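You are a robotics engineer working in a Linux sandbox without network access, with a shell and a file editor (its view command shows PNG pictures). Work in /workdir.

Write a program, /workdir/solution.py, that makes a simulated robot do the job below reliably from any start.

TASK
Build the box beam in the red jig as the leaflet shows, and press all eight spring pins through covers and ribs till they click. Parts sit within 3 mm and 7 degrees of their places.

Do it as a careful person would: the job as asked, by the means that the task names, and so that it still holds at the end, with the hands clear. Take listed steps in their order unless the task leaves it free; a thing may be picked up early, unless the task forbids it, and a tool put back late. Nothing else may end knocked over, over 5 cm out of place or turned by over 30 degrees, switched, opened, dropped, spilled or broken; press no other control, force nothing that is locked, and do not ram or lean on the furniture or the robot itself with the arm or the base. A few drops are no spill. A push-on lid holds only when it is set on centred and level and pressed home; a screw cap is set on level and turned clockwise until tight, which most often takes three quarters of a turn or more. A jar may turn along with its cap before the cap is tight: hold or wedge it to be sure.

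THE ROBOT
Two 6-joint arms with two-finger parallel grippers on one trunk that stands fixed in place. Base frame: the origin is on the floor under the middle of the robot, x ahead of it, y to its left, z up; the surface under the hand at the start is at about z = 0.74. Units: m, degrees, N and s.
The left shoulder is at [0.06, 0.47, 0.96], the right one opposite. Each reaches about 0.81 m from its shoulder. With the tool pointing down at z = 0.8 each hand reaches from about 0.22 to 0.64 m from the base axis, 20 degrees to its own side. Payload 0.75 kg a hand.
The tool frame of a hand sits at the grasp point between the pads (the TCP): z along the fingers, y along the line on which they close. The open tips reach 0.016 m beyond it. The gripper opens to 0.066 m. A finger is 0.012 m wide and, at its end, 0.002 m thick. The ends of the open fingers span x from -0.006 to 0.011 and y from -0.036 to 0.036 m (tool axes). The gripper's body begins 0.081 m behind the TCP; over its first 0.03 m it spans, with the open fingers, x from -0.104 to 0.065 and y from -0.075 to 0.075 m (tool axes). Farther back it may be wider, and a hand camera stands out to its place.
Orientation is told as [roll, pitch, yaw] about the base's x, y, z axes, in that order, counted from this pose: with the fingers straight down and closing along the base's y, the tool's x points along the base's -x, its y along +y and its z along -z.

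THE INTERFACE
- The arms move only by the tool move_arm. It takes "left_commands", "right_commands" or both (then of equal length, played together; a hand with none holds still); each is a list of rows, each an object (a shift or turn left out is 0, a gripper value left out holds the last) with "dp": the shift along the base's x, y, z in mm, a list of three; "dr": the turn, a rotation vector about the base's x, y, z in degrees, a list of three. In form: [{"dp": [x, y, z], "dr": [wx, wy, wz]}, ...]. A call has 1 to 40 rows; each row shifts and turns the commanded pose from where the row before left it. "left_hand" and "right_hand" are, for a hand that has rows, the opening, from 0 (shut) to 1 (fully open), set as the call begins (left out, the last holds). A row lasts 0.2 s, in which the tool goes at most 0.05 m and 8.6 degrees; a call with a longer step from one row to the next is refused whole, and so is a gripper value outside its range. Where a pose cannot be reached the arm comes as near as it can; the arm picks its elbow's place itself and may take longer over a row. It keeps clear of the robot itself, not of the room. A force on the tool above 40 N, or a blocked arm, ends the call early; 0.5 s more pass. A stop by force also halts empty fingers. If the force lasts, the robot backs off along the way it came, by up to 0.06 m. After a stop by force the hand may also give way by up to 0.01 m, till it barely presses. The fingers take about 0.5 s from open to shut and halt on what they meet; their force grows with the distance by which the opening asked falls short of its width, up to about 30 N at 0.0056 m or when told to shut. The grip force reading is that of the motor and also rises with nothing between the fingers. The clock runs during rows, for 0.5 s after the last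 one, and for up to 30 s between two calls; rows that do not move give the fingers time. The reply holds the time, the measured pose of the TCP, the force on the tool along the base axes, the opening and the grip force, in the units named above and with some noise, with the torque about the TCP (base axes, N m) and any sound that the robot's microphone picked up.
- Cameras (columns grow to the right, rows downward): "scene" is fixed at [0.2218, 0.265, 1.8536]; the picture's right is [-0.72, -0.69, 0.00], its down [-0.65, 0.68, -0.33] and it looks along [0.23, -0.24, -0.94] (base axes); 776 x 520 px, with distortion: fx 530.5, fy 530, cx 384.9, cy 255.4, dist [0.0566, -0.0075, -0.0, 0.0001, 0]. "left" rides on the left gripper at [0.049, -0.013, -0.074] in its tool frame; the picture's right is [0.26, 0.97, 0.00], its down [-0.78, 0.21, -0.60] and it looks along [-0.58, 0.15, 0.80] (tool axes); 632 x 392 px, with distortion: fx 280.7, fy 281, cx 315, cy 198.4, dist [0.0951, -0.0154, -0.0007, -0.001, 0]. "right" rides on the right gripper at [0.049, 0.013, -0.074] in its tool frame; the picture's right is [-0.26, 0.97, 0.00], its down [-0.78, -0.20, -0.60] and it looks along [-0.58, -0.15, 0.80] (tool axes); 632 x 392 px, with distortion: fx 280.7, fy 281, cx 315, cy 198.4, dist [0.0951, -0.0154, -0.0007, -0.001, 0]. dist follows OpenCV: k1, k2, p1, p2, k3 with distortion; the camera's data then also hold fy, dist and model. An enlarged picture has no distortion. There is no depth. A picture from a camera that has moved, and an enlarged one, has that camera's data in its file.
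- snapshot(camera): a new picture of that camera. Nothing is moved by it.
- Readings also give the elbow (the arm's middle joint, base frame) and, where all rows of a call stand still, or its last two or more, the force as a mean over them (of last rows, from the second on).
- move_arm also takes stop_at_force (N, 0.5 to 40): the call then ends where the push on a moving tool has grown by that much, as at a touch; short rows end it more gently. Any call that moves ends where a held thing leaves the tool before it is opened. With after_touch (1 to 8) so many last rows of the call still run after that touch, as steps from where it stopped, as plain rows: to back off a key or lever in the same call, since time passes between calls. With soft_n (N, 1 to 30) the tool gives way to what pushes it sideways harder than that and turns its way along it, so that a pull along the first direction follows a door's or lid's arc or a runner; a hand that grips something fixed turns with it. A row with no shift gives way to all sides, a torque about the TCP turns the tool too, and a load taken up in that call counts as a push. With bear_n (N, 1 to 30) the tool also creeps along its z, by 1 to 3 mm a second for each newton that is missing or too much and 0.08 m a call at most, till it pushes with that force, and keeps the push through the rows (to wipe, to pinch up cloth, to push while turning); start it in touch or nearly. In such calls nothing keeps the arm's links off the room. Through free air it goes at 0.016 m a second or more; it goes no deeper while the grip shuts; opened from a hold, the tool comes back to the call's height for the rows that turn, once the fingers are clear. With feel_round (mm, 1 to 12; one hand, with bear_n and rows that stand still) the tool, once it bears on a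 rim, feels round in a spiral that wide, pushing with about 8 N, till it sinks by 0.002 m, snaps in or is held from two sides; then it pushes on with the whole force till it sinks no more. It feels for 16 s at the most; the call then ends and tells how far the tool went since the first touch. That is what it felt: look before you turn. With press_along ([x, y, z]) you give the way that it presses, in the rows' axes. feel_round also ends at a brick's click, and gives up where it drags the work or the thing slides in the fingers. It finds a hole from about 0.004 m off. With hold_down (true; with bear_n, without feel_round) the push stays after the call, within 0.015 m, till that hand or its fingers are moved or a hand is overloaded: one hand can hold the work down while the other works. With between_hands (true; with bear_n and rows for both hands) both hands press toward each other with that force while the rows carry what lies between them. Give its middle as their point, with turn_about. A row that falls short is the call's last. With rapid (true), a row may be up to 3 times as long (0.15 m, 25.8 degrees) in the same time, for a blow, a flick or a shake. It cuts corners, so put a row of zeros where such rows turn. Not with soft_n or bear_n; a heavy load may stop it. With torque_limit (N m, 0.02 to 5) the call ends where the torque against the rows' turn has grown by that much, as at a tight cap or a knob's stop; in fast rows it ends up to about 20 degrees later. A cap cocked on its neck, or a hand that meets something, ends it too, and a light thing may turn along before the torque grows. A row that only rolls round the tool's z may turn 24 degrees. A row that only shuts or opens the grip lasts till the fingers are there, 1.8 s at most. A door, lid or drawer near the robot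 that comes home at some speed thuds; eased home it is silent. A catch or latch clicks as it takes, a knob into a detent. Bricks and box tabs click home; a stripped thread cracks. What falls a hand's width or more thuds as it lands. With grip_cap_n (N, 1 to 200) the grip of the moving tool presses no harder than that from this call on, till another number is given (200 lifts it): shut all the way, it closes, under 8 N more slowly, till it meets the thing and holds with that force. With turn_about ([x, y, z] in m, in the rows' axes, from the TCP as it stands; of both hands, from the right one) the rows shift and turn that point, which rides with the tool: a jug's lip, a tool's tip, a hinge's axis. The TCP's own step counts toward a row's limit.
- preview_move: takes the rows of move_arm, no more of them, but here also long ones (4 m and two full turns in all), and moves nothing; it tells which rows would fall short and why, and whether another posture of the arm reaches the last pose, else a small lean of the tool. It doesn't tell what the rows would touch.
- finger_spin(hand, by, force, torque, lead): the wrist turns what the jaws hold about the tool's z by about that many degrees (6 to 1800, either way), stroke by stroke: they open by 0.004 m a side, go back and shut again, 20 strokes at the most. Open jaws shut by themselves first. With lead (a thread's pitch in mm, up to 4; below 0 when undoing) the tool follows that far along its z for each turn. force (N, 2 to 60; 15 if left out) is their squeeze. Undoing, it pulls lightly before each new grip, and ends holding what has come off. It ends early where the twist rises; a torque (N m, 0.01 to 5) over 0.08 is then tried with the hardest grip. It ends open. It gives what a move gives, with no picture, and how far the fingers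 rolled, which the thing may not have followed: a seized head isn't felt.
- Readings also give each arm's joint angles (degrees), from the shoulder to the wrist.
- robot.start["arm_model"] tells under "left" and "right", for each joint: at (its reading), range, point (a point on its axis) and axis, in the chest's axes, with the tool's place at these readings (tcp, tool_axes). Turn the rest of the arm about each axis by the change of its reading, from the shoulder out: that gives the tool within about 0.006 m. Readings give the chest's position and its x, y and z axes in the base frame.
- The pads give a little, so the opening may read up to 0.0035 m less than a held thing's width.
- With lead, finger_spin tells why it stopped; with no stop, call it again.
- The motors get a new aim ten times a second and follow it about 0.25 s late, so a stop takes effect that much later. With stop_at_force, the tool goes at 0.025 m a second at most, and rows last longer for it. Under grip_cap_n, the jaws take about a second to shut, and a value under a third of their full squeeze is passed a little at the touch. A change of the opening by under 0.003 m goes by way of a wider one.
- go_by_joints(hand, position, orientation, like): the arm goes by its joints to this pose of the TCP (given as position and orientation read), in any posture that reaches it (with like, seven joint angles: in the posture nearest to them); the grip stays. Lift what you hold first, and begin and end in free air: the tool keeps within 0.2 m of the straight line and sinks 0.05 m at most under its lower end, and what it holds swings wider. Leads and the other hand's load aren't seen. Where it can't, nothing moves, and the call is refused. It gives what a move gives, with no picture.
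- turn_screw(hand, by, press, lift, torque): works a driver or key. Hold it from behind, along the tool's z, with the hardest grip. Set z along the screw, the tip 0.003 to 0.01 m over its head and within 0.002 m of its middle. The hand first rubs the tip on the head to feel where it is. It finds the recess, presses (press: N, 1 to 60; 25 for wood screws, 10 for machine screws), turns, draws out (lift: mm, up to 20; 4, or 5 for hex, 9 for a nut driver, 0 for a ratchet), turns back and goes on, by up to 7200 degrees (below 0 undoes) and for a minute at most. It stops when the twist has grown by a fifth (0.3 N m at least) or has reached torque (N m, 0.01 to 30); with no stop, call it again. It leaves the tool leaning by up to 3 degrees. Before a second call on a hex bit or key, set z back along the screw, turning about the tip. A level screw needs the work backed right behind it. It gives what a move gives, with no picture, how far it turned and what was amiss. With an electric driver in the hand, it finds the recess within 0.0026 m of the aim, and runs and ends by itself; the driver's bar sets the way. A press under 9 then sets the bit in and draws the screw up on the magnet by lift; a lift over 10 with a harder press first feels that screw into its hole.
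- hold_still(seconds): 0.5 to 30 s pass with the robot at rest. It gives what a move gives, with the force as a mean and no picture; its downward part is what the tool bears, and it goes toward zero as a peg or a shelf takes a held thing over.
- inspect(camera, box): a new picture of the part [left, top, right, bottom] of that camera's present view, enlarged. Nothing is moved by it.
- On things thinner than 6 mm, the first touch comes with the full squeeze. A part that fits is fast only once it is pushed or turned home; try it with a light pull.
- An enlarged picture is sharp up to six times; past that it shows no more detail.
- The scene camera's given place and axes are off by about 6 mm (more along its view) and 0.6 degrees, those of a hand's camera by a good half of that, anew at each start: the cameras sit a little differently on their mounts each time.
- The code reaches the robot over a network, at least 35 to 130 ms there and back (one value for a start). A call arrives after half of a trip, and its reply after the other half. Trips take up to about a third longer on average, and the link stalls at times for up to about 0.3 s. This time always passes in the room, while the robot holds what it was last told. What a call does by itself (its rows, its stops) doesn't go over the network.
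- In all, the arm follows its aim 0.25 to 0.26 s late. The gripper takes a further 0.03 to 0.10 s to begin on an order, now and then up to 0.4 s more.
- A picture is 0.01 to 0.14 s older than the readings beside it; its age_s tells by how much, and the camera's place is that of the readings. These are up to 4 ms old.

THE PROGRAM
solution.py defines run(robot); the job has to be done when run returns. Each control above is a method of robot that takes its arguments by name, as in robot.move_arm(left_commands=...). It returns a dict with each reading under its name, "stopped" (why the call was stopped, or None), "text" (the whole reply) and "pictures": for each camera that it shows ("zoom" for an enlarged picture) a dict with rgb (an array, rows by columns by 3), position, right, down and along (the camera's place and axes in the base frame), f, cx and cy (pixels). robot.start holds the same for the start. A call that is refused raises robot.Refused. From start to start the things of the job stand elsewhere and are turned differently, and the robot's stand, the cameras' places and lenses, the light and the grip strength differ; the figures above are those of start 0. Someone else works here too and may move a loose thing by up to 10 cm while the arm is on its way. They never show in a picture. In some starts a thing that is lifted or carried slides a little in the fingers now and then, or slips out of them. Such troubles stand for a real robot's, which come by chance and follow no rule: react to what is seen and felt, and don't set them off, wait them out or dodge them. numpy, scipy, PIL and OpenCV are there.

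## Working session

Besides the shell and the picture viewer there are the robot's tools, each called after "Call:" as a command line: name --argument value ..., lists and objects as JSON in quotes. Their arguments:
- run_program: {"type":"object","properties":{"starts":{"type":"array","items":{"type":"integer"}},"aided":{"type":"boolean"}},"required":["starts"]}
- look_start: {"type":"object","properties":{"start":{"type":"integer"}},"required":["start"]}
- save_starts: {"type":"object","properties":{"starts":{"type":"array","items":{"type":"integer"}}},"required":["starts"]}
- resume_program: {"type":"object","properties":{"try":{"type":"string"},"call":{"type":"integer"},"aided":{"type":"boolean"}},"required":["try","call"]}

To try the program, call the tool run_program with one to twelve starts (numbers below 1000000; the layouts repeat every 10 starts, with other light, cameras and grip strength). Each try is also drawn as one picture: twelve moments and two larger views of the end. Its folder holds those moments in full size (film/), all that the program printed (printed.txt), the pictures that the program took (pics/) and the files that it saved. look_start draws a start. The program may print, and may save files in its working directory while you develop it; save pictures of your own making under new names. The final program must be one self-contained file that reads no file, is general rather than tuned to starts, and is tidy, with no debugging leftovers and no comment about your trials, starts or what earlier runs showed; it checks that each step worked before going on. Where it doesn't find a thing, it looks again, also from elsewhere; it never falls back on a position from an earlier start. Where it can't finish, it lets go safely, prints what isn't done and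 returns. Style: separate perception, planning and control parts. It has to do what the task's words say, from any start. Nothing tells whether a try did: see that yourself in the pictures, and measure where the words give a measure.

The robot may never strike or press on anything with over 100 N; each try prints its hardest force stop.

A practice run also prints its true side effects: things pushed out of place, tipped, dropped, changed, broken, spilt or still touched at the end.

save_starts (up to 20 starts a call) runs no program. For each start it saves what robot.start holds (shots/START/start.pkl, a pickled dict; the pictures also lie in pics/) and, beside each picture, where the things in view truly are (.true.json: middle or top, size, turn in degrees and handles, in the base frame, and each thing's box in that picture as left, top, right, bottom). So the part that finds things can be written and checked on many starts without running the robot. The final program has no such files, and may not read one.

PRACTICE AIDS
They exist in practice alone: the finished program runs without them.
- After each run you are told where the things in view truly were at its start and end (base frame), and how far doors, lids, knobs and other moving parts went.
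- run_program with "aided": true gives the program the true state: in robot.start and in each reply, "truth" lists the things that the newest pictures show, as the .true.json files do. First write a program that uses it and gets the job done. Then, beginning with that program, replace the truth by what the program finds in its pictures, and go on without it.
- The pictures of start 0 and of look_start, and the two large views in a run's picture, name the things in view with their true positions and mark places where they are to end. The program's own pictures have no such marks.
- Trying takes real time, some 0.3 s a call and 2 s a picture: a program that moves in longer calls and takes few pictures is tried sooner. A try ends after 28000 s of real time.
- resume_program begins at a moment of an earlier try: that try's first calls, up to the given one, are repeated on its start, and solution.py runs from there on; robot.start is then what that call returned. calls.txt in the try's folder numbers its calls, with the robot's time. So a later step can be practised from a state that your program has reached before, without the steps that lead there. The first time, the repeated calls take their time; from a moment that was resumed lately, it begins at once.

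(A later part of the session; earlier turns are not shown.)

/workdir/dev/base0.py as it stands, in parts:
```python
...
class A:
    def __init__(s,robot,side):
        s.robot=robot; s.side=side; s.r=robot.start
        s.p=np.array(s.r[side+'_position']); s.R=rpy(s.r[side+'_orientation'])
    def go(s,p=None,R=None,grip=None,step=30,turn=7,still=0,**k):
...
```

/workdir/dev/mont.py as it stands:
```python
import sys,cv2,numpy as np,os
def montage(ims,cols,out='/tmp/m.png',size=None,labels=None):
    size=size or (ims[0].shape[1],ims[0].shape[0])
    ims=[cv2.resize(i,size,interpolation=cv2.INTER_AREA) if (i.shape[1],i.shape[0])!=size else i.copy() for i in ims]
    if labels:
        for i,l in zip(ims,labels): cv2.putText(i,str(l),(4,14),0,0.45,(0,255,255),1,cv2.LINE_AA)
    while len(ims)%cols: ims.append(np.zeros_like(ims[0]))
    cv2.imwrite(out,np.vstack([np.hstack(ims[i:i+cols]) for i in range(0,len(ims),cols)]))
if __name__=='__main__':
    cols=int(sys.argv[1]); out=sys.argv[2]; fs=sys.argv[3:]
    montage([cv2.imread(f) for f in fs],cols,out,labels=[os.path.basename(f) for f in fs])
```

```bash
cd /workdir
mkdir -p src; cat > src/a_geometry.py <<'E'
"""Builds the box beam in the red jig: channel, ribs, baffles, covers and spring pins.

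Lengths are millimetres and angles degrees unless a name says otherwise. A pose is a 4 x 4 matrix.
The file has four parts: geometry, perception, planning and control; the job itself comes last.
"""
import itertools

import cv2
import numpy as np
from scipy.spatial import ConvexHull
from scipy.spatial.transform import Rotation

cv2.setNumThreads(1)

# ======================================================================================
# GEOMETRY: poses and the shapes of the things
# ======================================================================================

X, Y, Z = np.eye(3)
TABLE = 740.0
POINTING_DOWN = np.diag([-1.0, 1.0, -1.0])


def unit(v):
    return np.asarray(v, float) / max(np.linalg.norm(v), 1e-12)


def turn(vector):
    """Rotation matrix of a rotation vector in degrees."""
    return cv2.Rodrigues(np.radians(np.asarray(vector, float)))[0]


def turn_of(rotation):
    return Rotation.from_matrix(rotation[:3, :3]).as_rotvec(degrees=True)


def pose(place=(0, 0, 0), rotation=None):
    out = np.eye(4)
    out[:3, 3] = place
    if rotation is not None:
        out[:3, :3] = rotation
    return out


def level_pose(place, yaw):
    return pose(place, turn(yaw * Z))


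def inverse(a):
    return pose(-a[:3, :3].T @ a[:3, 3], a[:3, :3].T)


def carry(a, points):
    return np.asarray(points, float) @ a[:3, :3].T + a[:3, 3]


def shifted(a, by):
    return pose(a[:3, 3] + by, a[:3, :3])


def nudged(a, step):
    """Pose a, shifted by step[:3] and turned about its own origin by step[3:], both in outer axes."""
    return pose(a[:3, 3] + step[:3], turn(step[3:]) @ a[:3, :3])


def gap(a, b):
    """The step that nudges pose a onto pose b."""
    return np.r_[b[:3, 3] - a[:3, 3], turn_of(b[:3, :3] @ a[:3, :3].T)]


def yaw_of(a):
    return np.degrees(np.arctan2(a[1, 0], a[0, 0]))


def angle_between(u, v):
    return np.degrees(np.arccos(np.clip(unit(u) @ unit(v), -1, 1)))


class Shape:
    """A rigid thing: the edges that a camera can see, and convex solids that hide and collide."""

    def __init__(self):
        self.edges = np.zeros((0, 2, 3))
        self.solids = []
        self._planes = None

    @staticmethod
    def _lift(outline, axis, at):
        return np.insert(np.asarray(outline, float), axis, at, axis=1)

    def line(self, points, closed=False):
        points = np.asarray(points, float)
        pairs = np.stack([points, np.roll(points, -1, 0)], 1)
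        self.edges = np.concatenate([self.edges, pairs if closed else pairs[:-1]])

    def solid(self, outline, axis, low, high):
        self.solids.append(np.vstack([self._lift(outline, axis, low), self._lift(outline, axis, high)]))

    def prism(self, outline, axis, low, high, convex=True):
        """The outline, drawn in the two other axes, pulled along the given axis."""
        near, far = self._lift(outline, axis, low), self._lift(outline, axis, high)
        self.line(near, True)
        self.line(far, True)
        self.edges = np.concatenate([self.edges, np.stack([near, far], 1)])
        if convex:
            self.solid(outline, axis, low, high)

    def ring(self, middle, radius, axis, at):
        angles = np.arange(16) * np.pi / 8
        self.line(self._lift(np.asarray(middle) + radius * np.c_[np.cos(angles), np.sin(angles)], axis, at), True)

    def planes(self):
        """For each solid the planes of its faces, padded to one length: (solids, faces, 4)."""
        if self._planes is None:
            faces = [np.unique(ConvexHull(s).equations.round(5), axis=0) for s in self.solids]
            most = max(len(f) for f in faces)
            self._planes = np.array([np.vstack([f, f[:1].repeat(most - len(f), 0)]) for f in faces], np.float32)
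        return self._planes

    def corners(self):
        return np.vstack(self.solids)

    def edges_from(self, eye):
        return self.edges

    def hides(self, points, eye, margin):
        """Which points lie behind the solids, grown by margin, as seen from eye (all in own axes)."""
        planes = self.planes()
        at_point = planes[..., :3] @ points.T.astype(np.float32) + (planes[..., 3:] - np.float32(margin))
        at_eye = planes[..., :3] @ eye.astype(np.float32)[:, None] + (planes[..., 3:] - np.float32(margin))
        slope = at_point - at_eye
        crossing = at_point / np.where(np.abs(slope) < 1e-6, np.float32(-1e-6), slope)
        enter = np.where(slope >= 1e-6, crossing, 0).max(1)
        leave = np.where(slope < 1e-6, crossing, 1).min(1)
        return (np.maximum(enter, 0) < np.minimum(leave, 1)).any(0)


class TurnedShape(Shape):
    """A thing turned about its z axis from a profile of (height, radius); its outline moves with the eye."""

    def __init__(self, profile, rims):
        super().__init__()
        self.profile = np.array(profile, float)
        angles = np.arange(12) * np.pi / 6
        circle = np.c_[np.cos(angles), np.sin(angles)]
        for low, high in zip(self.profile, self.profile[1:]):
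            if high[0] > low[0]:
                self.solids.append(np.vstack([self._lift(circle * r, 2, z) for z, r in (low, high)]))
        for height, radius in self.profile[list(rims)]:
            self.ring((0, 0), radius, 2, height)

    def edges_from(self, eye):
        reach, bearing = np.hypot(eye[0], eye[1]), np.arctan2(eye[1], eye[0])
        sides = []
        for (z0, r0), (z1, r1) in zip(self.profile, self.profile[1:]):
            if z1 > z0:
                cosine = (r0 + (r1 - r0) / (z1 - z0) * (eye[2] - z0)) / max(reach, 1e-6)
                for sign in (1, -1):
                    a = bearing + sign * np.arccos(np.clip(cosine, -1, 1))
                    sides.append([[r0 * np.cos(a), r0 * np.sin(a), z0], [r1 * np.cos(a), r1 * np.sin(a), z1]])
        return np.concatenate([self.edges, sides])


def rectangle(u0, u1, v0, v1):
    return [(u0, v0), (u1, v0), (u1, v1), (u0, v1)]


def mirrored(half):
    """A whole outline from its half with positive first coordinates."""
    return list(half) + [(-u, v) for u, v in reversed(half)]


def box_shape(low, high):
    shape = Shape()
    shape.prism(rectangle(low[0], high[0], low[1], high[1]), 2, low[2], high[2])
    return shape

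E
cat > dev/pmodels.py <<'E'
from a_geometry import *
P=dict(
 channel=dict(hl=135,hw=27,H=46,t=2,tf=2,n1=22.5,n2=105.5,n3=128,nw=1.5,nz=32,cw=4,cz=42),
 rib=dict(x0=-9,x1=-7,x2=9,x3=9,hw=24.3,ew=30,ez=30,H=38,fw=23.5,ft=1.6,bw=22,bt=1.6,hx=1,hy=16,hr=2.6,bz=19,br=8,cy=22,cz=3),
 baffle=dict(t=1,hw=24.3,ew=30,ez=30,H=66,sz=52,sr=4,bz=19,br=8,cy=22,cz=3),
 cover=dict(hl=62.5,hw=24.5,t=1.5,a=7.5,H=17,hx=32,hy=16,hr=2.6,tw=1.5),
 pin=dict(r0=0.8,z1=4,r1=2.3,z2=12,r2=6,z3=35,r3=7,z4=38,r4=3.5,z5=45),
 jig=dict(hl=165,hw=56,H=8,e0=135.5,e1=147.5,ew=26,bh=20,ch=3,cz=15,s0=104,s1=124,w0=27.5,w1=41,bx=157,by=48,br=3.3),
 rack=dict(hl=66,hw=20,H=22,bx=56,by=11,br=3),
 block=dict(hl=79,hw=41,H=20,hx=18,hx2=54,hy=22,hr=2.6,bx=73,by=35,br=3.3),
)
def channel(hl,hw,H,t,tf,n1,n2,n3,nw,nz,cw,cz):
    s=Shape(); top=[(-hl,H)]
    N=[-n3,-n2,-n1,0,n1,n2,n3]
    for n in N: top+=[(n-cw,H),(n-nw,cz),(n-nw,nz),(n+nw,nz),(n+nw,cz),(n+cw,H)]
    top+=[(hl,H)]
    for sg in (1,-1):
        a,b=sg*hw,sg*(hw-t)
        s.line(s._lift([(-hl,0)]+top+[(hl,0)],1,a),True); s.line(s._lift([(-hl,tf)]+top+[(hl,tf)],1,b),True)
        for u,v in top: s.line([(u,a,v),(u,b,v)])
        s.solid(rectangle(-hl,hl,0,nz),1,a,b)
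        pts=[(-hl,nz)]+top+[(hl,nz)]; pts.insert(1,(-hl,cz)); pts.insert(-1,(hl,cz))
        for i in range(8): s.solid(pts[6*i:6*i+6],1,a,b)
        for z,w in ((0,hw),(tf,hw-t)): s.line([(sg*hl,-w,z),(sg*hl,w,z)])
    s.solid(rectangle(-hl,hl,-hw,hw),2,0,tf)
    return s
def plate(s,x0,x1,hw,ew,ez,H,cy,cz):
    s.prism(mirrored([(cy,0),(hw,cz),(hw,ez),(ew,ez),(ew,H)]),0,x0,x1,False)
    s.solid(mirrored([(cy,0),(hw,cz),(hw,ez)]),0,x0,x1); s.solid(rectangle(-ew,ew,ez,H),0,x0,x1)
def rib(x0,x1,x2,x3,hw,ew,ez,H,fw,ft,bw,bt,hx,hy,hr,bz,br,cy,cz):
    s=Shape(); plate(s,x0,x1,hw,ew,ez,H,cy,cz)
    s.prism(rectangle(x1,x2,-fw,fw),2,H-ft,H); s.prism(rectangle(x1,x3,-bw,bw),2,0,bt)
    for g in (1,-1): s.ring((hx,g*hy),hr,2,H)
    for x in (x0,x1): s.ring((0,bz),br,0,x)
    return s
def baffle(t,hw,ew,ez,H,sz,sr,bz,br,cy,cz):
    s=Shape(); plate(s,-t,t,hw,ew,ez,H,cy,cz)
    for x in (-t,t): s.ring((0,bz),br,0,x); s.ring((0,sz),sr,0,x)
    return s
def cover(hl,hw,t,a,H,hx,hy,hr,tw):
    s=Shape()
    s.prism(mirrored([(a-tw,H-tw),(a-tw,0),(hw,0),(hw,t),(a,t),(a,H)]),0,-hl,hl,False)
    s.solid(rectangle(-a,a,H-tw,H),0,-hl,hl)
    for g in (1,-1):
        s.solid(rectangle(g*(a-tw),g*hw,0,t),0,-hl,hl); s.solid(rectangle(g*(a-tw),g*a,0,H),0,-hl,hl)
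        for k in (1,-1): s.ring((k*hx,g*hy),hr,2,t)
    return s
def pin(r0,z1,r1,z2,r2,z3,r3,z4,r4,z5):
    return TurnedShape([(0,r0),(z1,r1),(z2,r1),(z2,r2),(z3,r2),(z3,r3),(z4,r3),(z4,r4),(z5,r4)],[0,2,3,5,6,7,8])
def jig(hl,hw,H,e0,e1,ew,bh,ch,cz,s0,s1,w0,w1,bx,by,br):
    s=Shape(); s.prism(rectangle(-hl,hl,-hw,hw),2,0,H)
    for g in (1,-1):
        s.prism([(g*e0,H),(g*e1,H),(g*e1,bh),(g*(e0+ch),bh),(g*e0,cz)],1,-ew,ew)
        for k in (1,-1):
            s.prism([(k*w0,H),(k*w1,H),(k*w1,bh),(k*(w0+ch),bh),(k*w0,cz)],0,g*s0,g*s1)
            s.ring((g*bx,k*by),br,2,H+1)
    return s
def rack(hl,hw,H,bx,by,br):
    s=box_shape((-hl,-hw,0),(hl,hw,H))
    for g in (1,-1):
        for k in (1,-1): s.ring((g*bx,k*by),br,2,H+1)
    return s
def block(hl,hw,H,hx,hx2,hy,hr,bx,by,br):
    s=box_shape((-hl,-hw,0),(hl,hw,H))
    for g in (1,-1):
        for k in (1,-1):
            s.ring((g*bx,k*by),br,2,H+1); s.ring((g*hx,k*hy),hr,2,H); s.ring((g*hx2,k*hy),hr,2,H)
    return s
import json,os
_f='/workdir/dev/params.json'
if os.path.exists(_f):
    for k,v in json.load(open(_f)).items(): P[k].update({a:b for a,b in v.items() if a in P[k]})
def make(n,**k): return globals()[n](**{**P[n],**k})
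def store(): json.dump(P,open(_f,'w'),indent=0)
E
cat > src/c_fitting.py <<'E'

# ======================================================================================
# PERCEPTION: pictures, and shapes fitted to their edges
# ======================================================================================


class View:
    """A picture without distortion, with its camera's pose (x right, y down, z along the view)."""

    DIRECTIONS = 8

    def __init__(self, picture, camera=None):
        self.f, self.middle = picture["f"], np.array([picture["cx"], picture["cy"]])
        self.rgb = picture["rgb"]
        if "dist" in picture:
            lens = np.array([[self.f, 0, picture["cx"]], [0, picture["fy"], picture["cy"]], [0, 0, 1]])
            plain = np.array([[self.f, 0, picture["cx"]], [0, self.f, picture["cy"]], [0, 0, 1]])
            maps = cv2.initUndistortRectifyMap(lens, np.array(picture["dist"]), None, plain,
                                               self.rgb.shape[1::-1], cv2.CV_32FC1)
            self.rgb = cv2.remap(self.rgb, *maps, cv2.INTER_LINEAR, borderMode=cv2.BORDER_REPLICATE)
        self.size = np.array(self.rgb.shape[1::-1])
        self.camera = told_camera(picture) if camera is None else camera
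        self.screens = []
        self._slopes, self._maps = None, {}

    def project(self, points):
        local = carry(inverse(self.camera), points)
        return self.middle + self.f * local[..., :2] / np.maximum(local[..., 2:], 1.0)

    def shows(self, pixels, border=3):
        return ((pixels > border) & (pixels < self.size - 1 - border)).all(-1)

    def on_level(self, pixels, height):
        """Where the rays of these pixels meet a level plane."""
        flat = (np.asarray(pixels, float) - self.middle) / self.f
        rays = np.concatenate([flat, np.ones_like(flat[..., :1])], -1) @ self.camera[:3, :3].T
        return self.camera[:3, 3] + rays * (height - self.camera[2, 3]) / np.minimum(rays[..., 2:], -1e-3)

    def hidden(self, points, screens, margin):
        """Which points lie behind one of the screens, each a (shape, pose)."""
        out = np.zeros(len(points), bool)
        for shape, at in screens:
            back = inverse(at)
            rest = np.flatnonzero(~out)
            out[rest] = shape.hides(carry(back, points[rest]), carry(back, self.camera[:3, 3]), margin)
        return out

    def slopes(self):
        """Slopes of the colours' logarithms along columns and rows, in units of the picture's grain."""
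        if self._slopes is None:
            level = cv2.GaussianBlur(np.log(self.rgb.astype(np.float32) + 30), (0, 0), 0.8)
            pair = [cv2.Sobel(level, -1, 1, 0) / 8, cv2.Sobel(level, -1, 0, 1) / 8]
            grain = np.median(np.sqrt((pair[0][::3, ::3] ** 2 + pair[1][::3, ::3] ** 2).sum(-1)))
            self._slopes = [s / max(4 * float(grain), 0.02) for s in pair]
        return self._slopes

    def edge_maps(self, shrink):
        """For each direction, how much of an edge lies near each cell of shrink x shrink pixels."""
        if shrink not in self._maps:
            gx, gy = self.slopes()
            xx, xy, yy = (cv2.transform(a, np.ones((1, 3), np.float32)) for a in (gx * gx, gx * gy, gy * gy))
            strength = np.sqrt(xx + yy)
            strength = np.maximum(strength - 0.3, 0) / (strength + 1)
            bins = np.rint(np.arctan2(2 * xy, xx - yy) / (2 * np.pi) * self.DIRECTIONS).astype(int) % self.DIRECTIONS
            cell = np.ones((shrink, shrink), np.uint8)
            maps = [cv2.dilate(strength * (bins == k), cell)[shrink // 2::shrink, shrink // 2::shrink]
                    for k in range(self.DIRECTIONS)]
            maps = [np.maximum(maps[k], 0.6 * np.maximum(maps[k - 1], maps[(k + 1) % self.DIRECTIONS]))
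                    for k in range(self.DIRECTIONS)]
            self._maps[shrink] = np.array([cv2.GaussianBlur(np.pad(m, 1), (0, 0), 0.7) for m in maps])
        return self._maps[shrink]


def told_camera(picture):
    axes = np.column_stack([picture["right"], picture["down"], picture["along"]])
    return pose(1000 * np.asarray(picture["position"]), Rotation.from_matrix(axes).as_matrix())


class Trace:
    """Points on those edges of a shape that one view sees when the shape has about the given pose."""

    def __init__(self, view, shape, at, screens=(), count=350):
        self.view = view
        edges = shape.edges_from(carry(inverse(at), view.camera[:3, 3]))
        ends = carry(at, edges)
        depth = np.maximum(((ends - view.camera[:3, 3]) @ view.camera[:3, 2]).mean(1), 30)
        pixels = view.project(ends)
        length = np.minimum(np.linalg.norm(pixels[:, 1] - pixels[:, 0], axis=1),
                            np.linalg.norm(edges[:, 1] - edges[:, 0], axis=1) * view.f / depth * 1.5)
        spacing = np.clip(length.sum() / (4 * count), 3.0, 9.0)
        many = np.where(length > 0.8, np.ceil(length / spacing), 0).astype(int)
        edge = np.repeat(np.arange(len(edges)), many)
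        part = (np.arange(len(edge)) - np.repeat(np.cumsum(many) - many, many) + 0.5) / many[edge]
        along = edges[edge, 1] - edges[edge, 0]
        points = edges[edge, 0] + part[:, None] * along
        world = carry(at, points)
        keep = np.flatnonzero(view.shows(view.project(world)) & ((world - view.camera[:3, 3]) @ view.camera[:3, 2] > 20))
        keep = keep[~view.hidden(world[keep], view.screens, 1.0)]
        keep = keep[~view.hidden(world[keep], [(shape, at)], -0.12)]
        keep = keep[~view.hidden(world[keep], screens, -0.12)]
        self.edge, self.part, self.points = edge[keep], part[keep], points[keep]
        self.along = along[keep] / np.linalg.norm(along[keep], axis=1, keepdims=True)
        self.weight = (length / np.maximum(many, 1) / spacing)[self.edge]

    def linearise(self, at):
        """Pixels, edge normals, and the pixels' change with a nudge of the pose."""
        camera = self.view.camera
        arm = self.points @ at[:3, :3].T
        local = (arm + at[:3, 3] - camera[:3, 3]) @ camera[:3, :3]
        flat = local[:, :2] / local[:, 2:]
        by_shift = (camera[:3, :2].T[None] - flat[:, :, None] * camera[:3, 2]) * (self.view.f / local[:, 2, None, None])
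        by_turn = np.cross(arm[:, None], by_shift) * (np.pi / 180)
        tangent = np.einsum("nij,nj->ni", by_shift, self.along @ at[:3, :3].T)
        normal = tangent[:, ::-1] * [1, -1] / np.maximum(np.linalg.norm(tangent, axis=1, keepdims=True), 1e-9)
        return self.view.middle + self.view.f * flat, normal, np.concatenate([by_shift, by_turn], 2)

    def match(self, pixels, normal, reach):
        """For each point the offset along its normal to the likeliest edge within reach, and its strength."""
        half = int(np.ceil(2 * reach)) + 1
        offsets = np.arange(-half, half + 1, dtype=np.float32)
        probes = (pixels[:, None] + offsets[:, None] * normal[:, None]).astype(np.float32)
        gx, gy = (cv2.remap(s, probes, None, cv2.INTER_LINEAR) for s in self.view.slopes())
        nx, ny = (normal[:, k, None, None].astype(np.float32) for k in (0, 1))
        across = np.sqrt(((gx * nx + gy * ny) ** 2).sum(-1))
        clean = np.maximum(across - 1.5 * np.sqrt(((gy * nx - gx * ny) ** 2).sum(-1)), 0)[:, 1:-1]
        before, here, after = across[:, :-2], across[:, 1:-1], across[:, 2:]
        strength = np.where((here >= before) & (here > after), clean / (clean + 1), 0)
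        best = (strength * np.exp(-0.5 * (offsets[1:-1] / reach) ** 2)).argmax(1)
        pick = (np.arange(len(best)), best)
        bend = np.minimum(before[pick] - 2 * here[pick] + after[pick], -1e-6)
        return offsets[1:-1][best] + np.clip(0.5 * (before[pick] - after[pick]) / bend, -0.5, 0.5), strength[pick]


class Fit:
    """A fitted pose, its covariance, and the share of its edges (0 to 1) that the pictures bear out."""

    def __init__(self, at, spread, support, points):
        self.at, self.spread, self.support, self.points = at, spread, support, points


def doubt(shift, turns, axes=None):
    """Covariance of a nudge from standard deviations along and about the given axes."""
    axes = np.eye(3) if axes is None else axes[:3, :3]
    both = np.kron(np.eye(2), axes)
    return both @ np.diag(np.r_[np.broadcast_to(shift, 3), np.broadcast_to(turns, 3)] ** 2.0) @ both.T


def refine(traces, at, guess, spread, reaches):
    """Pulls the traced edges onto the pictures' edges, within ever smaller reaches (pixels)."""
    prior = np.linalg.inv(spread)
    for reach in reaches:
        normal_matrix, pull = prior.copy(), prior @ gap(at, guess)
        found = total = 0.0
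        for trace in traces:
            pixels, normal, change = trace.linearise(at)
            offset, strength = trace.match(pixels, normal, reach)
            rows = np.einsum("ni,nij->nj", normal, change)
            weight = trace.weight * strength / (1 + (offset / (0.7 * reach)) ** 2) * (0.25 / max(1.0, reach / 1.5))
            normal_matrix += (rows.T * weight) @ rows
            pull += rows.T @ (weight * offset)
            found += (trace.weight * strength * np.exp(-0.5 * (offset / 1.2) ** 2)).sum()
            total += trace.weight.sum()
        at = nudged(at, np.linalg.solve(normal_matrix, pull))
    return Fit(at, np.linalg.inv(normal_matrix), found / max(total, 1.0), total)


def likely_nudges(traces, at, spread, many):
    """Searches the doubt round a pose from coarse to fine; gives the best distinct nudges."""
    random = np.random.default_rng(1)
    root = np.linalg.cholesky(spread)
    probes = []
    for trace in traces:
        pixels, normal, change = trace.linearise(at)
        some = random.permutation(len(pixels))[:220]
        bins = np.rint(np.arctan2(normal[some, 1], normal[some, 0]) / np.pi * View.DIRECTIONS).astype(int)
        probes.append((trace.view, pixels[some].astype(np.float32), bins % View.DIRECTIONS,
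                       (change[some] @ root).astype(np.float32), trace.weight[some] * len(pixels) / len(some)))
    moves = np.concatenate([p[3].reshape(-1, 6) for p in probes])
    gains, modes = np.linalg.eigh(2 * moves.T.astype(float) @ moves / len(moves))
    gains = np.sqrt(np.maximum(gains, 1e-9))

    def scores(draws, shrink):
        total = np.zeros(len(draws))
        for view, pixels, bins, change, weight in probes:
            maps = view.edge_maps(shrink)
            cells = (pixels[:, :, None] + change @ draws.T.astype(np.float32)) / shrink + 1
            column = np.clip(cells[:, 0], 0, maps.shape[2] - 1).astype(np.int32)
            row = np.clip(cells[:, 1], 0, maps.shape[1] - 1).astype(np.int32)
            total += weight @ maps.ravel()[(bins[:, None] * maps.shape[1] + row) * maps.shape[2] + column]
        return total / sum(p[4].sum() for p in probes) * (1 - 0.006 * (draws ** 2).sum(1))

    def distinct(draws, score, apart, most):
        places, chosen = draws @ modes * gains, []
        score = score.copy()
        while len(chosen) < most and score.max() > -1e8:
            chosen.append(score.argmax())
            score[np.linalg.norm(places - places[chosen[-1]], axis=1) < apart] = -1e9
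        return draws[chosen]

    shrink = next((s for s in (2, 4, 8) if np.prod(np.maximum(3 * gains / s, 1)) < 12000), 16)
    draws = np.vstack([np.zeros(6), 1.2 * random.standard_normal((4000, 6))])
    for _ in range(2):
        best = distinct(draws, scores(draws, shrink), 1.5 * shrink, 24)
        jitter = random.standard_normal((len(best), 50, 6)) * np.minimum(0.6 * shrink / gains, 0.6)
        draws = np.vstack([best, (best[:, None] + jitter @ modes.T).reshape(-1, 6)])
    while shrink > 2:
        shrink //= 2
        best = distinct(draws, scores(draws, shrink), 2.0 * shrink, 16)
        jitter = random.standard_normal((len(best), 70, 6)) * np.minimum(0.7 * shrink / gains, 0.5)
        draws = np.vstack([best, (best[:, None] + jitter @ modes.T).reshape(-1, 6)])
    return distinct(draws, scores(draws, shrink), 3.0, many) @ root.T


def fit_shape(views, shape, guess, spread, screens=(), tries=6):
    """The pose near the guess in which the shape's edges agree best with the views."""

    def traces_at(at):
        return [t for t in (Trace(view, shape, at, screens) for view in views) if len(t.points) >= 12]

    def merit(fit):
        away = gap(guess, fit.at)
        return fit.support * (1 - 0.004 * away @ np.linalg.solve(spread, away))

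    traces = traces_at(guess)
    if not traces:
        return Fit(guess, spread, 0.0, 0)
    fits = [refine(traces, nudged(guess, step), guess, spread, (3, 2, 1.5, 1.2))
            for step in likely_nudges(traces, guess, spread, tries)]
    finals = []
    for fit in sorted(fits, key=merit, reverse=True)[:2]:
        traces = traces_at(fit.at)
        if traces:
            finals.append(refine(traces, fit.at, guess, spread, (2.5, 2, 1.5, 1.2, 1.0)))
    return max(finals, key=merit) if finals else Fit(guess, spread, 0.0, 0)
E
cat > dev/vis.py <<'E'
import sys,pickle,time
sys.path[:0]=['/workdir/src','/workdir/dev']
from a_geometry import *
exec(open('/workdir/src/c_fitting.py').read())
import pmodels as pm
from mont import montage
np.set_printoptions(precision=2,suppress=True,linewidth=170)
def overlay(view,items,scale=1,img=None):
    im=cv2.resize(view.rgb[:,:,::-1],None,fx=scale,fy=scale,interpolation=cv2.INTER_CUBIC).copy() if img is None else img
    for shape,at,*rest in items:
        t=Trace(view,shape,at,rest[0] if rest else (),count=2000)
        if not len(t.points): continue
        px,n,_=t.linearise(at); off,st=t.match(px,n,1.5)
        for p,o,s in zip(px,off,st):
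            c=(0,255,0) if s>0.3 and abs(o)<1.3 else (0,0,255)
            q=((p+0.5)*scale-0.5).round().astype(int); im[q[1],q[0]]=c
            if scale>1: im[q[1]:q[1]+2,q[0]:q[0]+2]=c
    return im
E
cat > /tmp/a.py <<'E'
import sys; sys.path.insert(0,'/workdir/dev')
from vis import *
L=pickle.load(open('/workdir/runs/004_start0/log.pkl','rb'))
pics=[l for l in L if l[0]=='pic' and 'dist' not in l[3]]
print([(i,p[2]) for i,p in enumerate(pics)])
G={'rib1':level_pose((442,263,740),-121),'rib2':level_pose((336,299,740),74)}
ims=[]
for i in range(4,10):
    v=View(pics[i][3]); g=G['rib1' if i<7 else 'rib2']
    best=None
    for flip in (0,180):
        t=time.time()
        f=fit_shape([v],pm.make('rib'),g@level_pose((0,0,0),flip),doubt((10,10,6),(3,3,3)))
        print(i,flip,round(f.support,2),gap(g@level_pose((0,0,0),flip),f.at),round(time.time()-t,2))
        if best is None or f.support>best.support: best=f
    ims.append(overlay(v,[(pm.make('rib'),best.at)]))
montage(ims,2)
E
python3 /tmp/a.py
```

```text
[(0, 'pin'), (1, 'pin'), (2, 'cover'), (3, 'cover'), (4, 'rib'), (5, 'rib'), (6, 'rib'), (7, 'rib'), (8, 'rib'), (9, 'rib'), (10, 'baffle'), (11, 'baffle'), (12, 'baffle'), (13, 'chan'), (14, 'chan'), (15, 'chan'), (16, 'chan'), (17, 'chan'), (18, 'jig'), (19, 'jig'), (20, ''), (21, ''), (22, ''), (23, ''), (24, '')]
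4 0 0.69 [-1.09  9.05  2.01  1.2   0.09  3.96] 0.1
4 180 0.47 [-0.76 12.35 -2.34  3.85 -1.64  3.78] 0.05
5 0 0.64 [ 4.14  3.94  1.15  0.52 -1.01  3.98] 0.08
5 180 0.5 [ 3.71  4.15  1.97  3.23 -2.4   3.95] 0.05
6 0 0.65 [ 3.19  7.66  1.19  0.87 -0.4   3.62] 0.08
6 180 0.47 [ 4.43  6.76  2.01  2.25 -3.84  2.59] 0.05
7 0 0.67 [-1.23  8.25  2.04  1.49  0.5   4.27] 0.07
7 180 0.49 [-3.06 -8.51  2.14 -0.91 -3.16  1.92] 0.06
8 0 0.71 [ 3.51  4.34  3.57  0.72 -0.46  3.76] 0.08
8 180 0.63 [ 3.89  6.37  3.74  0.92 -0.53  3.92] 0.05
9 0 0.68 [ 3.12  8.19  1.18  0.5  -0.34  3.66] 0.07
9 180 0.47 [ 2.04  8.13  1.98 -2.25  0.93  4.01] 0.06
```

View /tmp/m.png

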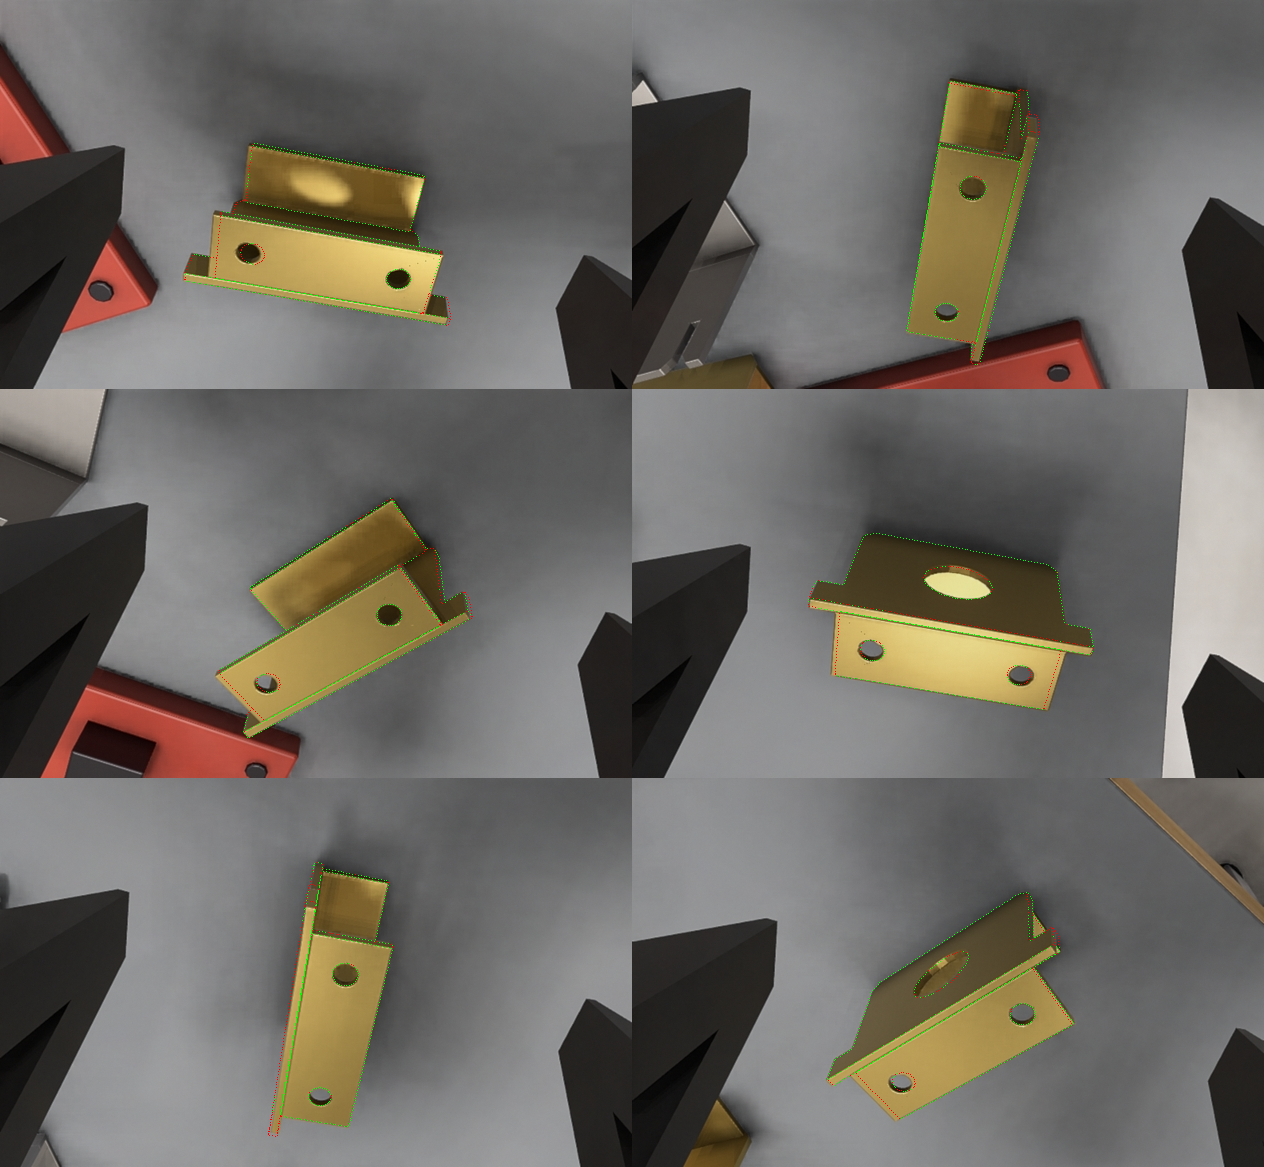

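```bash
cd /workdir; cat >> dev/vis.py <<'E'
def calibrate(name,obs,fixed=(),sig=2.0,reaches=(6,5,4,3,3,2,2,1.5,1.5,1.2,1.2),posesig=(5,2)):
    """obs: list of [views, at, screens]"""
    keys=[k for k in pm.P[name] if k not in fixed]; p0=np.array([pm.P[name][k] for k in keys],float)
    for reach in reaches:
        base=pm.make(name); alt=[pm.make(name,**{k:pm.P[name][k]+0.01}) for k in keys]
        n=len(keys); N=n+6*len(obs); H=np.zeros((N,N)); b=np.zeros(N)
        H[:n,:n]+=np.eye(n)/sig**2; b[:n]+=(p0-np.array([pm.P[name][k] for k in keys]))/sig**2
        sup=[]
        for i,(views,at,scr) in enumerate(obs):
            sl=slice(n+6*i,n+6*i+6); H[sl,sl]+=np.linalg.inv(doubt(*posesig))
            for v in views:
                t=Trace(v,base,at,scr,count=1000)
                if len(t.points)<5: continue
                px,nr,ch=t.linearise(at); off,st=t.match(px,nr,reach)
                rows=np.einsum('ni,nij->nj',nr,ch); eye=carry(inverse(at),v.camera[:3,3])
                J=np.zeros((len(px),N)); J[:,sl]=rows
                for j,a in enumerate(alt):
                    e=a.edges_from(eye); q=e[t.edge,0]+t.part[:,None]*(e[t.edge,1]-e[t.edge,0])
                    J[:,j]=(rows[:,:3]*(((q-t.points)/0.01)@at[:3,:3].T)).sum(1)
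                w=t.weight*st/(1+(off/(0.7*reach))**2)*0.25
                H+=(J.T*w)@J; b+=J.T@(w*off); sup.append((t.weight*st*np.exp(-.5*(off/1.2)**2)).sum()/t.weight.sum())
        d=np.linalg.solve(H,b)
        for j,k in enumerate(keys): pm.P[name][k]+=float(d[j])
        for i,o in enumerate(obs): o[1]=nudged(o[1],d[n+6*i:n+6*i+6])
    sd=np.sqrt(np.diag(np.linalg.inv(H)))[:n]
    print(name,' '.join(f'{k}={pm.P[name][k]:.2f}({s:.2f})' for k,s in zip(keys,sd))); print('support',np.array(sup))
def load(run,zoom=True):
    L=pickle.load(open(f'/workdir/runs/{run}/log.pkl','rb'))
    return [l for l in L if l[0]=='pic' and (not zoom or 'dist' not in l[3])]
E
cat > /tmp/a.py <<'E'
import sys; sys.path.insert(0,'/workdir/dev')
from vis import *
pics=load('004_start0')
def setup(name,lst,sp=((10,10,6),(3,3,3))):
    obs=[]
    for i,g in lst:
        v=View(pics[i][3]); f=fit_shape([v],pm.make(name),g,doubt(*sp) if i<20 else doubt((12,12,6),(0.7,0.7,1.5)),tries=10)
        print(name,i,round(f.support,2),gap(g,f.at)); obs.append([[v],f.at,()])
    return obs
ims=[]
def show(name,obs,sel): 
    for i in sel: ims.append(overlay(obs[i][0][0],[(pm.make(name),obs[i][1])]))
o=setup('rib',[(i,level_pose((442,263,740),-121) if i<7 else level_pose((336,299,740),74)) for i in range(4,10)])
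pm.P['rib'].update(fw=24.5)
calibrate('rib',o,fixed=('ew','x0','H'))
o=setup('baffle',[(i,level_pose((595,350,746),-90)) for i in range(10,13)]); calibrate('baffle',o,fixed=('ew','H','cy','cz')); show('baffle',o,[1,2])
o=setup('channel',[(i,level_pose((418,64,740),90)) for i in [13,14,15,16,17,22,23,24]]); calibrate('channel',o,fixed=('hl',)); show('channel',o,[1,3])
o=setup('cover',[(i,level_pose((468,-162,740),-97)) for i in [2,3,21]]+[(23,level_pose((352,-183,740),-13))]); calibrate('cover',o,fixed=('hl',)); show('cover',o,[1])
def pinpose(c,yaw): R=turn(yaw*Z)@turn(87*X); return pose(np.array(c)-22.5*R[:,2],R)
o=setup('pin',[(i,pinpose((478,-280,746),-67)) for i in [0,1]]+[(23,pinpose((369,-100,746),-81)),(23,pinpose((474,43,746),170))]); calibrate('pin',o,fixed=('z5',)); show('pin',o,[0,1])
o=setup('jig',[(i,level_pose((550,120,740),90)) for i in [20,21,24,17]]);calibrate('jig',o); show('jig',o,[0])
montage(ims,2)
E
python3 /tmp/a.py
```

```text
rib 4 0.69 [-1.09  9.05  2.01  1.2   0.09  3.96]
rib 5 0.64 [ 4.14  3.94  1.15  0.52 -1.01  3.98]
rib 6 0.65 [ 3.19  7.66  1.19  0.87 -0.4   3.62]
rib 7 0.66 [-1.23  8.23  2.07  1.49  0.44  4.24]
rib 8 0.71 [ 3.51  4.34  3.57  0.72 -0.46  3.76]
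rib 9 0.68 [ 3.12  8.19  1.18  0.5  -0.34  3.66]
rib x1=-7.21(0.03) x2=8.94(0.05) x3=8.70(0.07) hw=24.73(0.08) ez=29.44(0.17) fw=24.55(0.06) ft=2.01(0.10) bw=22.70(0.06) bt=0.13(0.11) hx=0.96(0.06) hy=16.51(0.06) hr=2.62(0.04) bz=18.01(0.17) br=8.21(0.11) cy=22.51(0.90) cz=2.03(0.69)
support [0.81 0.71 0.76 0.84 0.77 0.71]
baffle 10 0.73 [ 4.25  7.12 -1.68  1.24  0.18  4.56]
baffle 11 0.58 [-1.22  9.44  0.63  0.77  0.93  4.64]
baffle 12 0.66 [-5.81  7.67  1.52  0.54  0.52  4.73]
baffle t=0.93(0.03) hw=24.59(0.13) ez=29.47(0.40) sz=53.37(0.48) sr=2.26(0.35) bz=19.35(0.43) br=7.09(0.23)
support [0.74 0.63 0.72]
channel 13 0.55 [12.91  7.63 -1.84  0.98  0.27  3.91]
channel 14 0.56 [13.13  3.26 -2.7   1.22  0.36  3.92]
channel 15 0.6 [10.11  0.4  -0.71  0.64  0.61  3.96]
channel 16 0.52 [ 4.89  8.2  -0.06  1.29  0.08  4.21]
channel 17 0.47 [ 5.46 13.91 -0.55  1.04 -0.14  4.13]
channel 22 0.71 [  3.55  14.53 -10.25   0.14  -0.54  -0.02]
channel 23 0.7 [ 3.33 13.72 -9.12  0.44 -0.37 -0.03]
channel 24 0.6 [ 3.08 14.6  -5.87  0.11 -0.64 -0.09]
channel hw=26.94(0.03) H=44.40(0.27) t=2.01(0.02) tf=-0.05(0.22) n1=24.77(0.09) n2=103.26(0.08) n3=128.24(0.07) nw=1.31(0.04) nz=28.95(0.28) cw=3.37(0.06) cz=40.96(0.35)
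support [0.63 0.61 0.67 0.56 0.47 0.77 0.75 0.66]
cover 2 0.64 [ 0.61 -4.91 -7.03  0.93  0.18 -1.35]
cover 3 0.55 [-0.28  1.26 -3.25  0.93  0.93 -1.38]
cover 21 0.72 [ 2.2  17.1   1.83 -0.49 -0.54  0.21]
cover 23 0.74 [ 3.42 15.46 -2.25  0.7  -0.    0.45]
cover hw=24.57(0.06) t=0.42(0.18) a=7.32(0.04) H=15.49(0.25) hx=30.07(0.10) hy=16.29(0.11) hr=2.93(0.07) tw=0.22(0.26)
support [0.6  0.62 0.82 0.85]
pin 0 0.54 [ 0.92 -3.77 -6.84 -0.47  0.79 -1.32]
pin 1 0.5 [ 2.12  0.69 -5.07  0.39 -1.02 -1.62]
pin 23 0.5 [ 3.45 14.45 -3.9  -0.    0.01  0.04]
pin 23 0.41 [ 1.85 14.97 -1.98 -0.01 -0.    0.59]
pin r0=0.54(0.30) z1=3.89(0.69) r1=2.07(0.10) z2=12.72(0.29) r2=5.93(0.06) z3=35.35(0.18) r3=6.92(0.10) z4=38.42(0.15) r4=3.50(0.08)
support [0.57 0.53 0.55 0.41]
jig 20 0.56 [ 8.63  6.71 -7.46  0.28  2.97  0.35]
jig 21 0.56 [ 6.9   4.53 -4.53  1.35 -0.37  0.68]
jig 24 0.61 [5.36 6.54 2.   0.52 0.34 0.45]
jig 17 0.46 [ 4.1  14.35  4.5   1.76  1.38  5.24]
jig hl=164.90(0.39) hw=54.84(0.16) H=10.31(0.30) e0=135.38(0.32) e1=148.26(0.35) ew=27.19(0.13) bh=22.68(0.41) ch=3.18(0.09) cz=10.92(0.43) s0=104.95(0.27) s1=125.07(0.31) w0=27.39(0.12) w1=43.29(0.15) bx=155.03(0.39) by=45.29(0.20) br=3.62(0.10)
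support [0.8  0.86 0.82 0.49]
```

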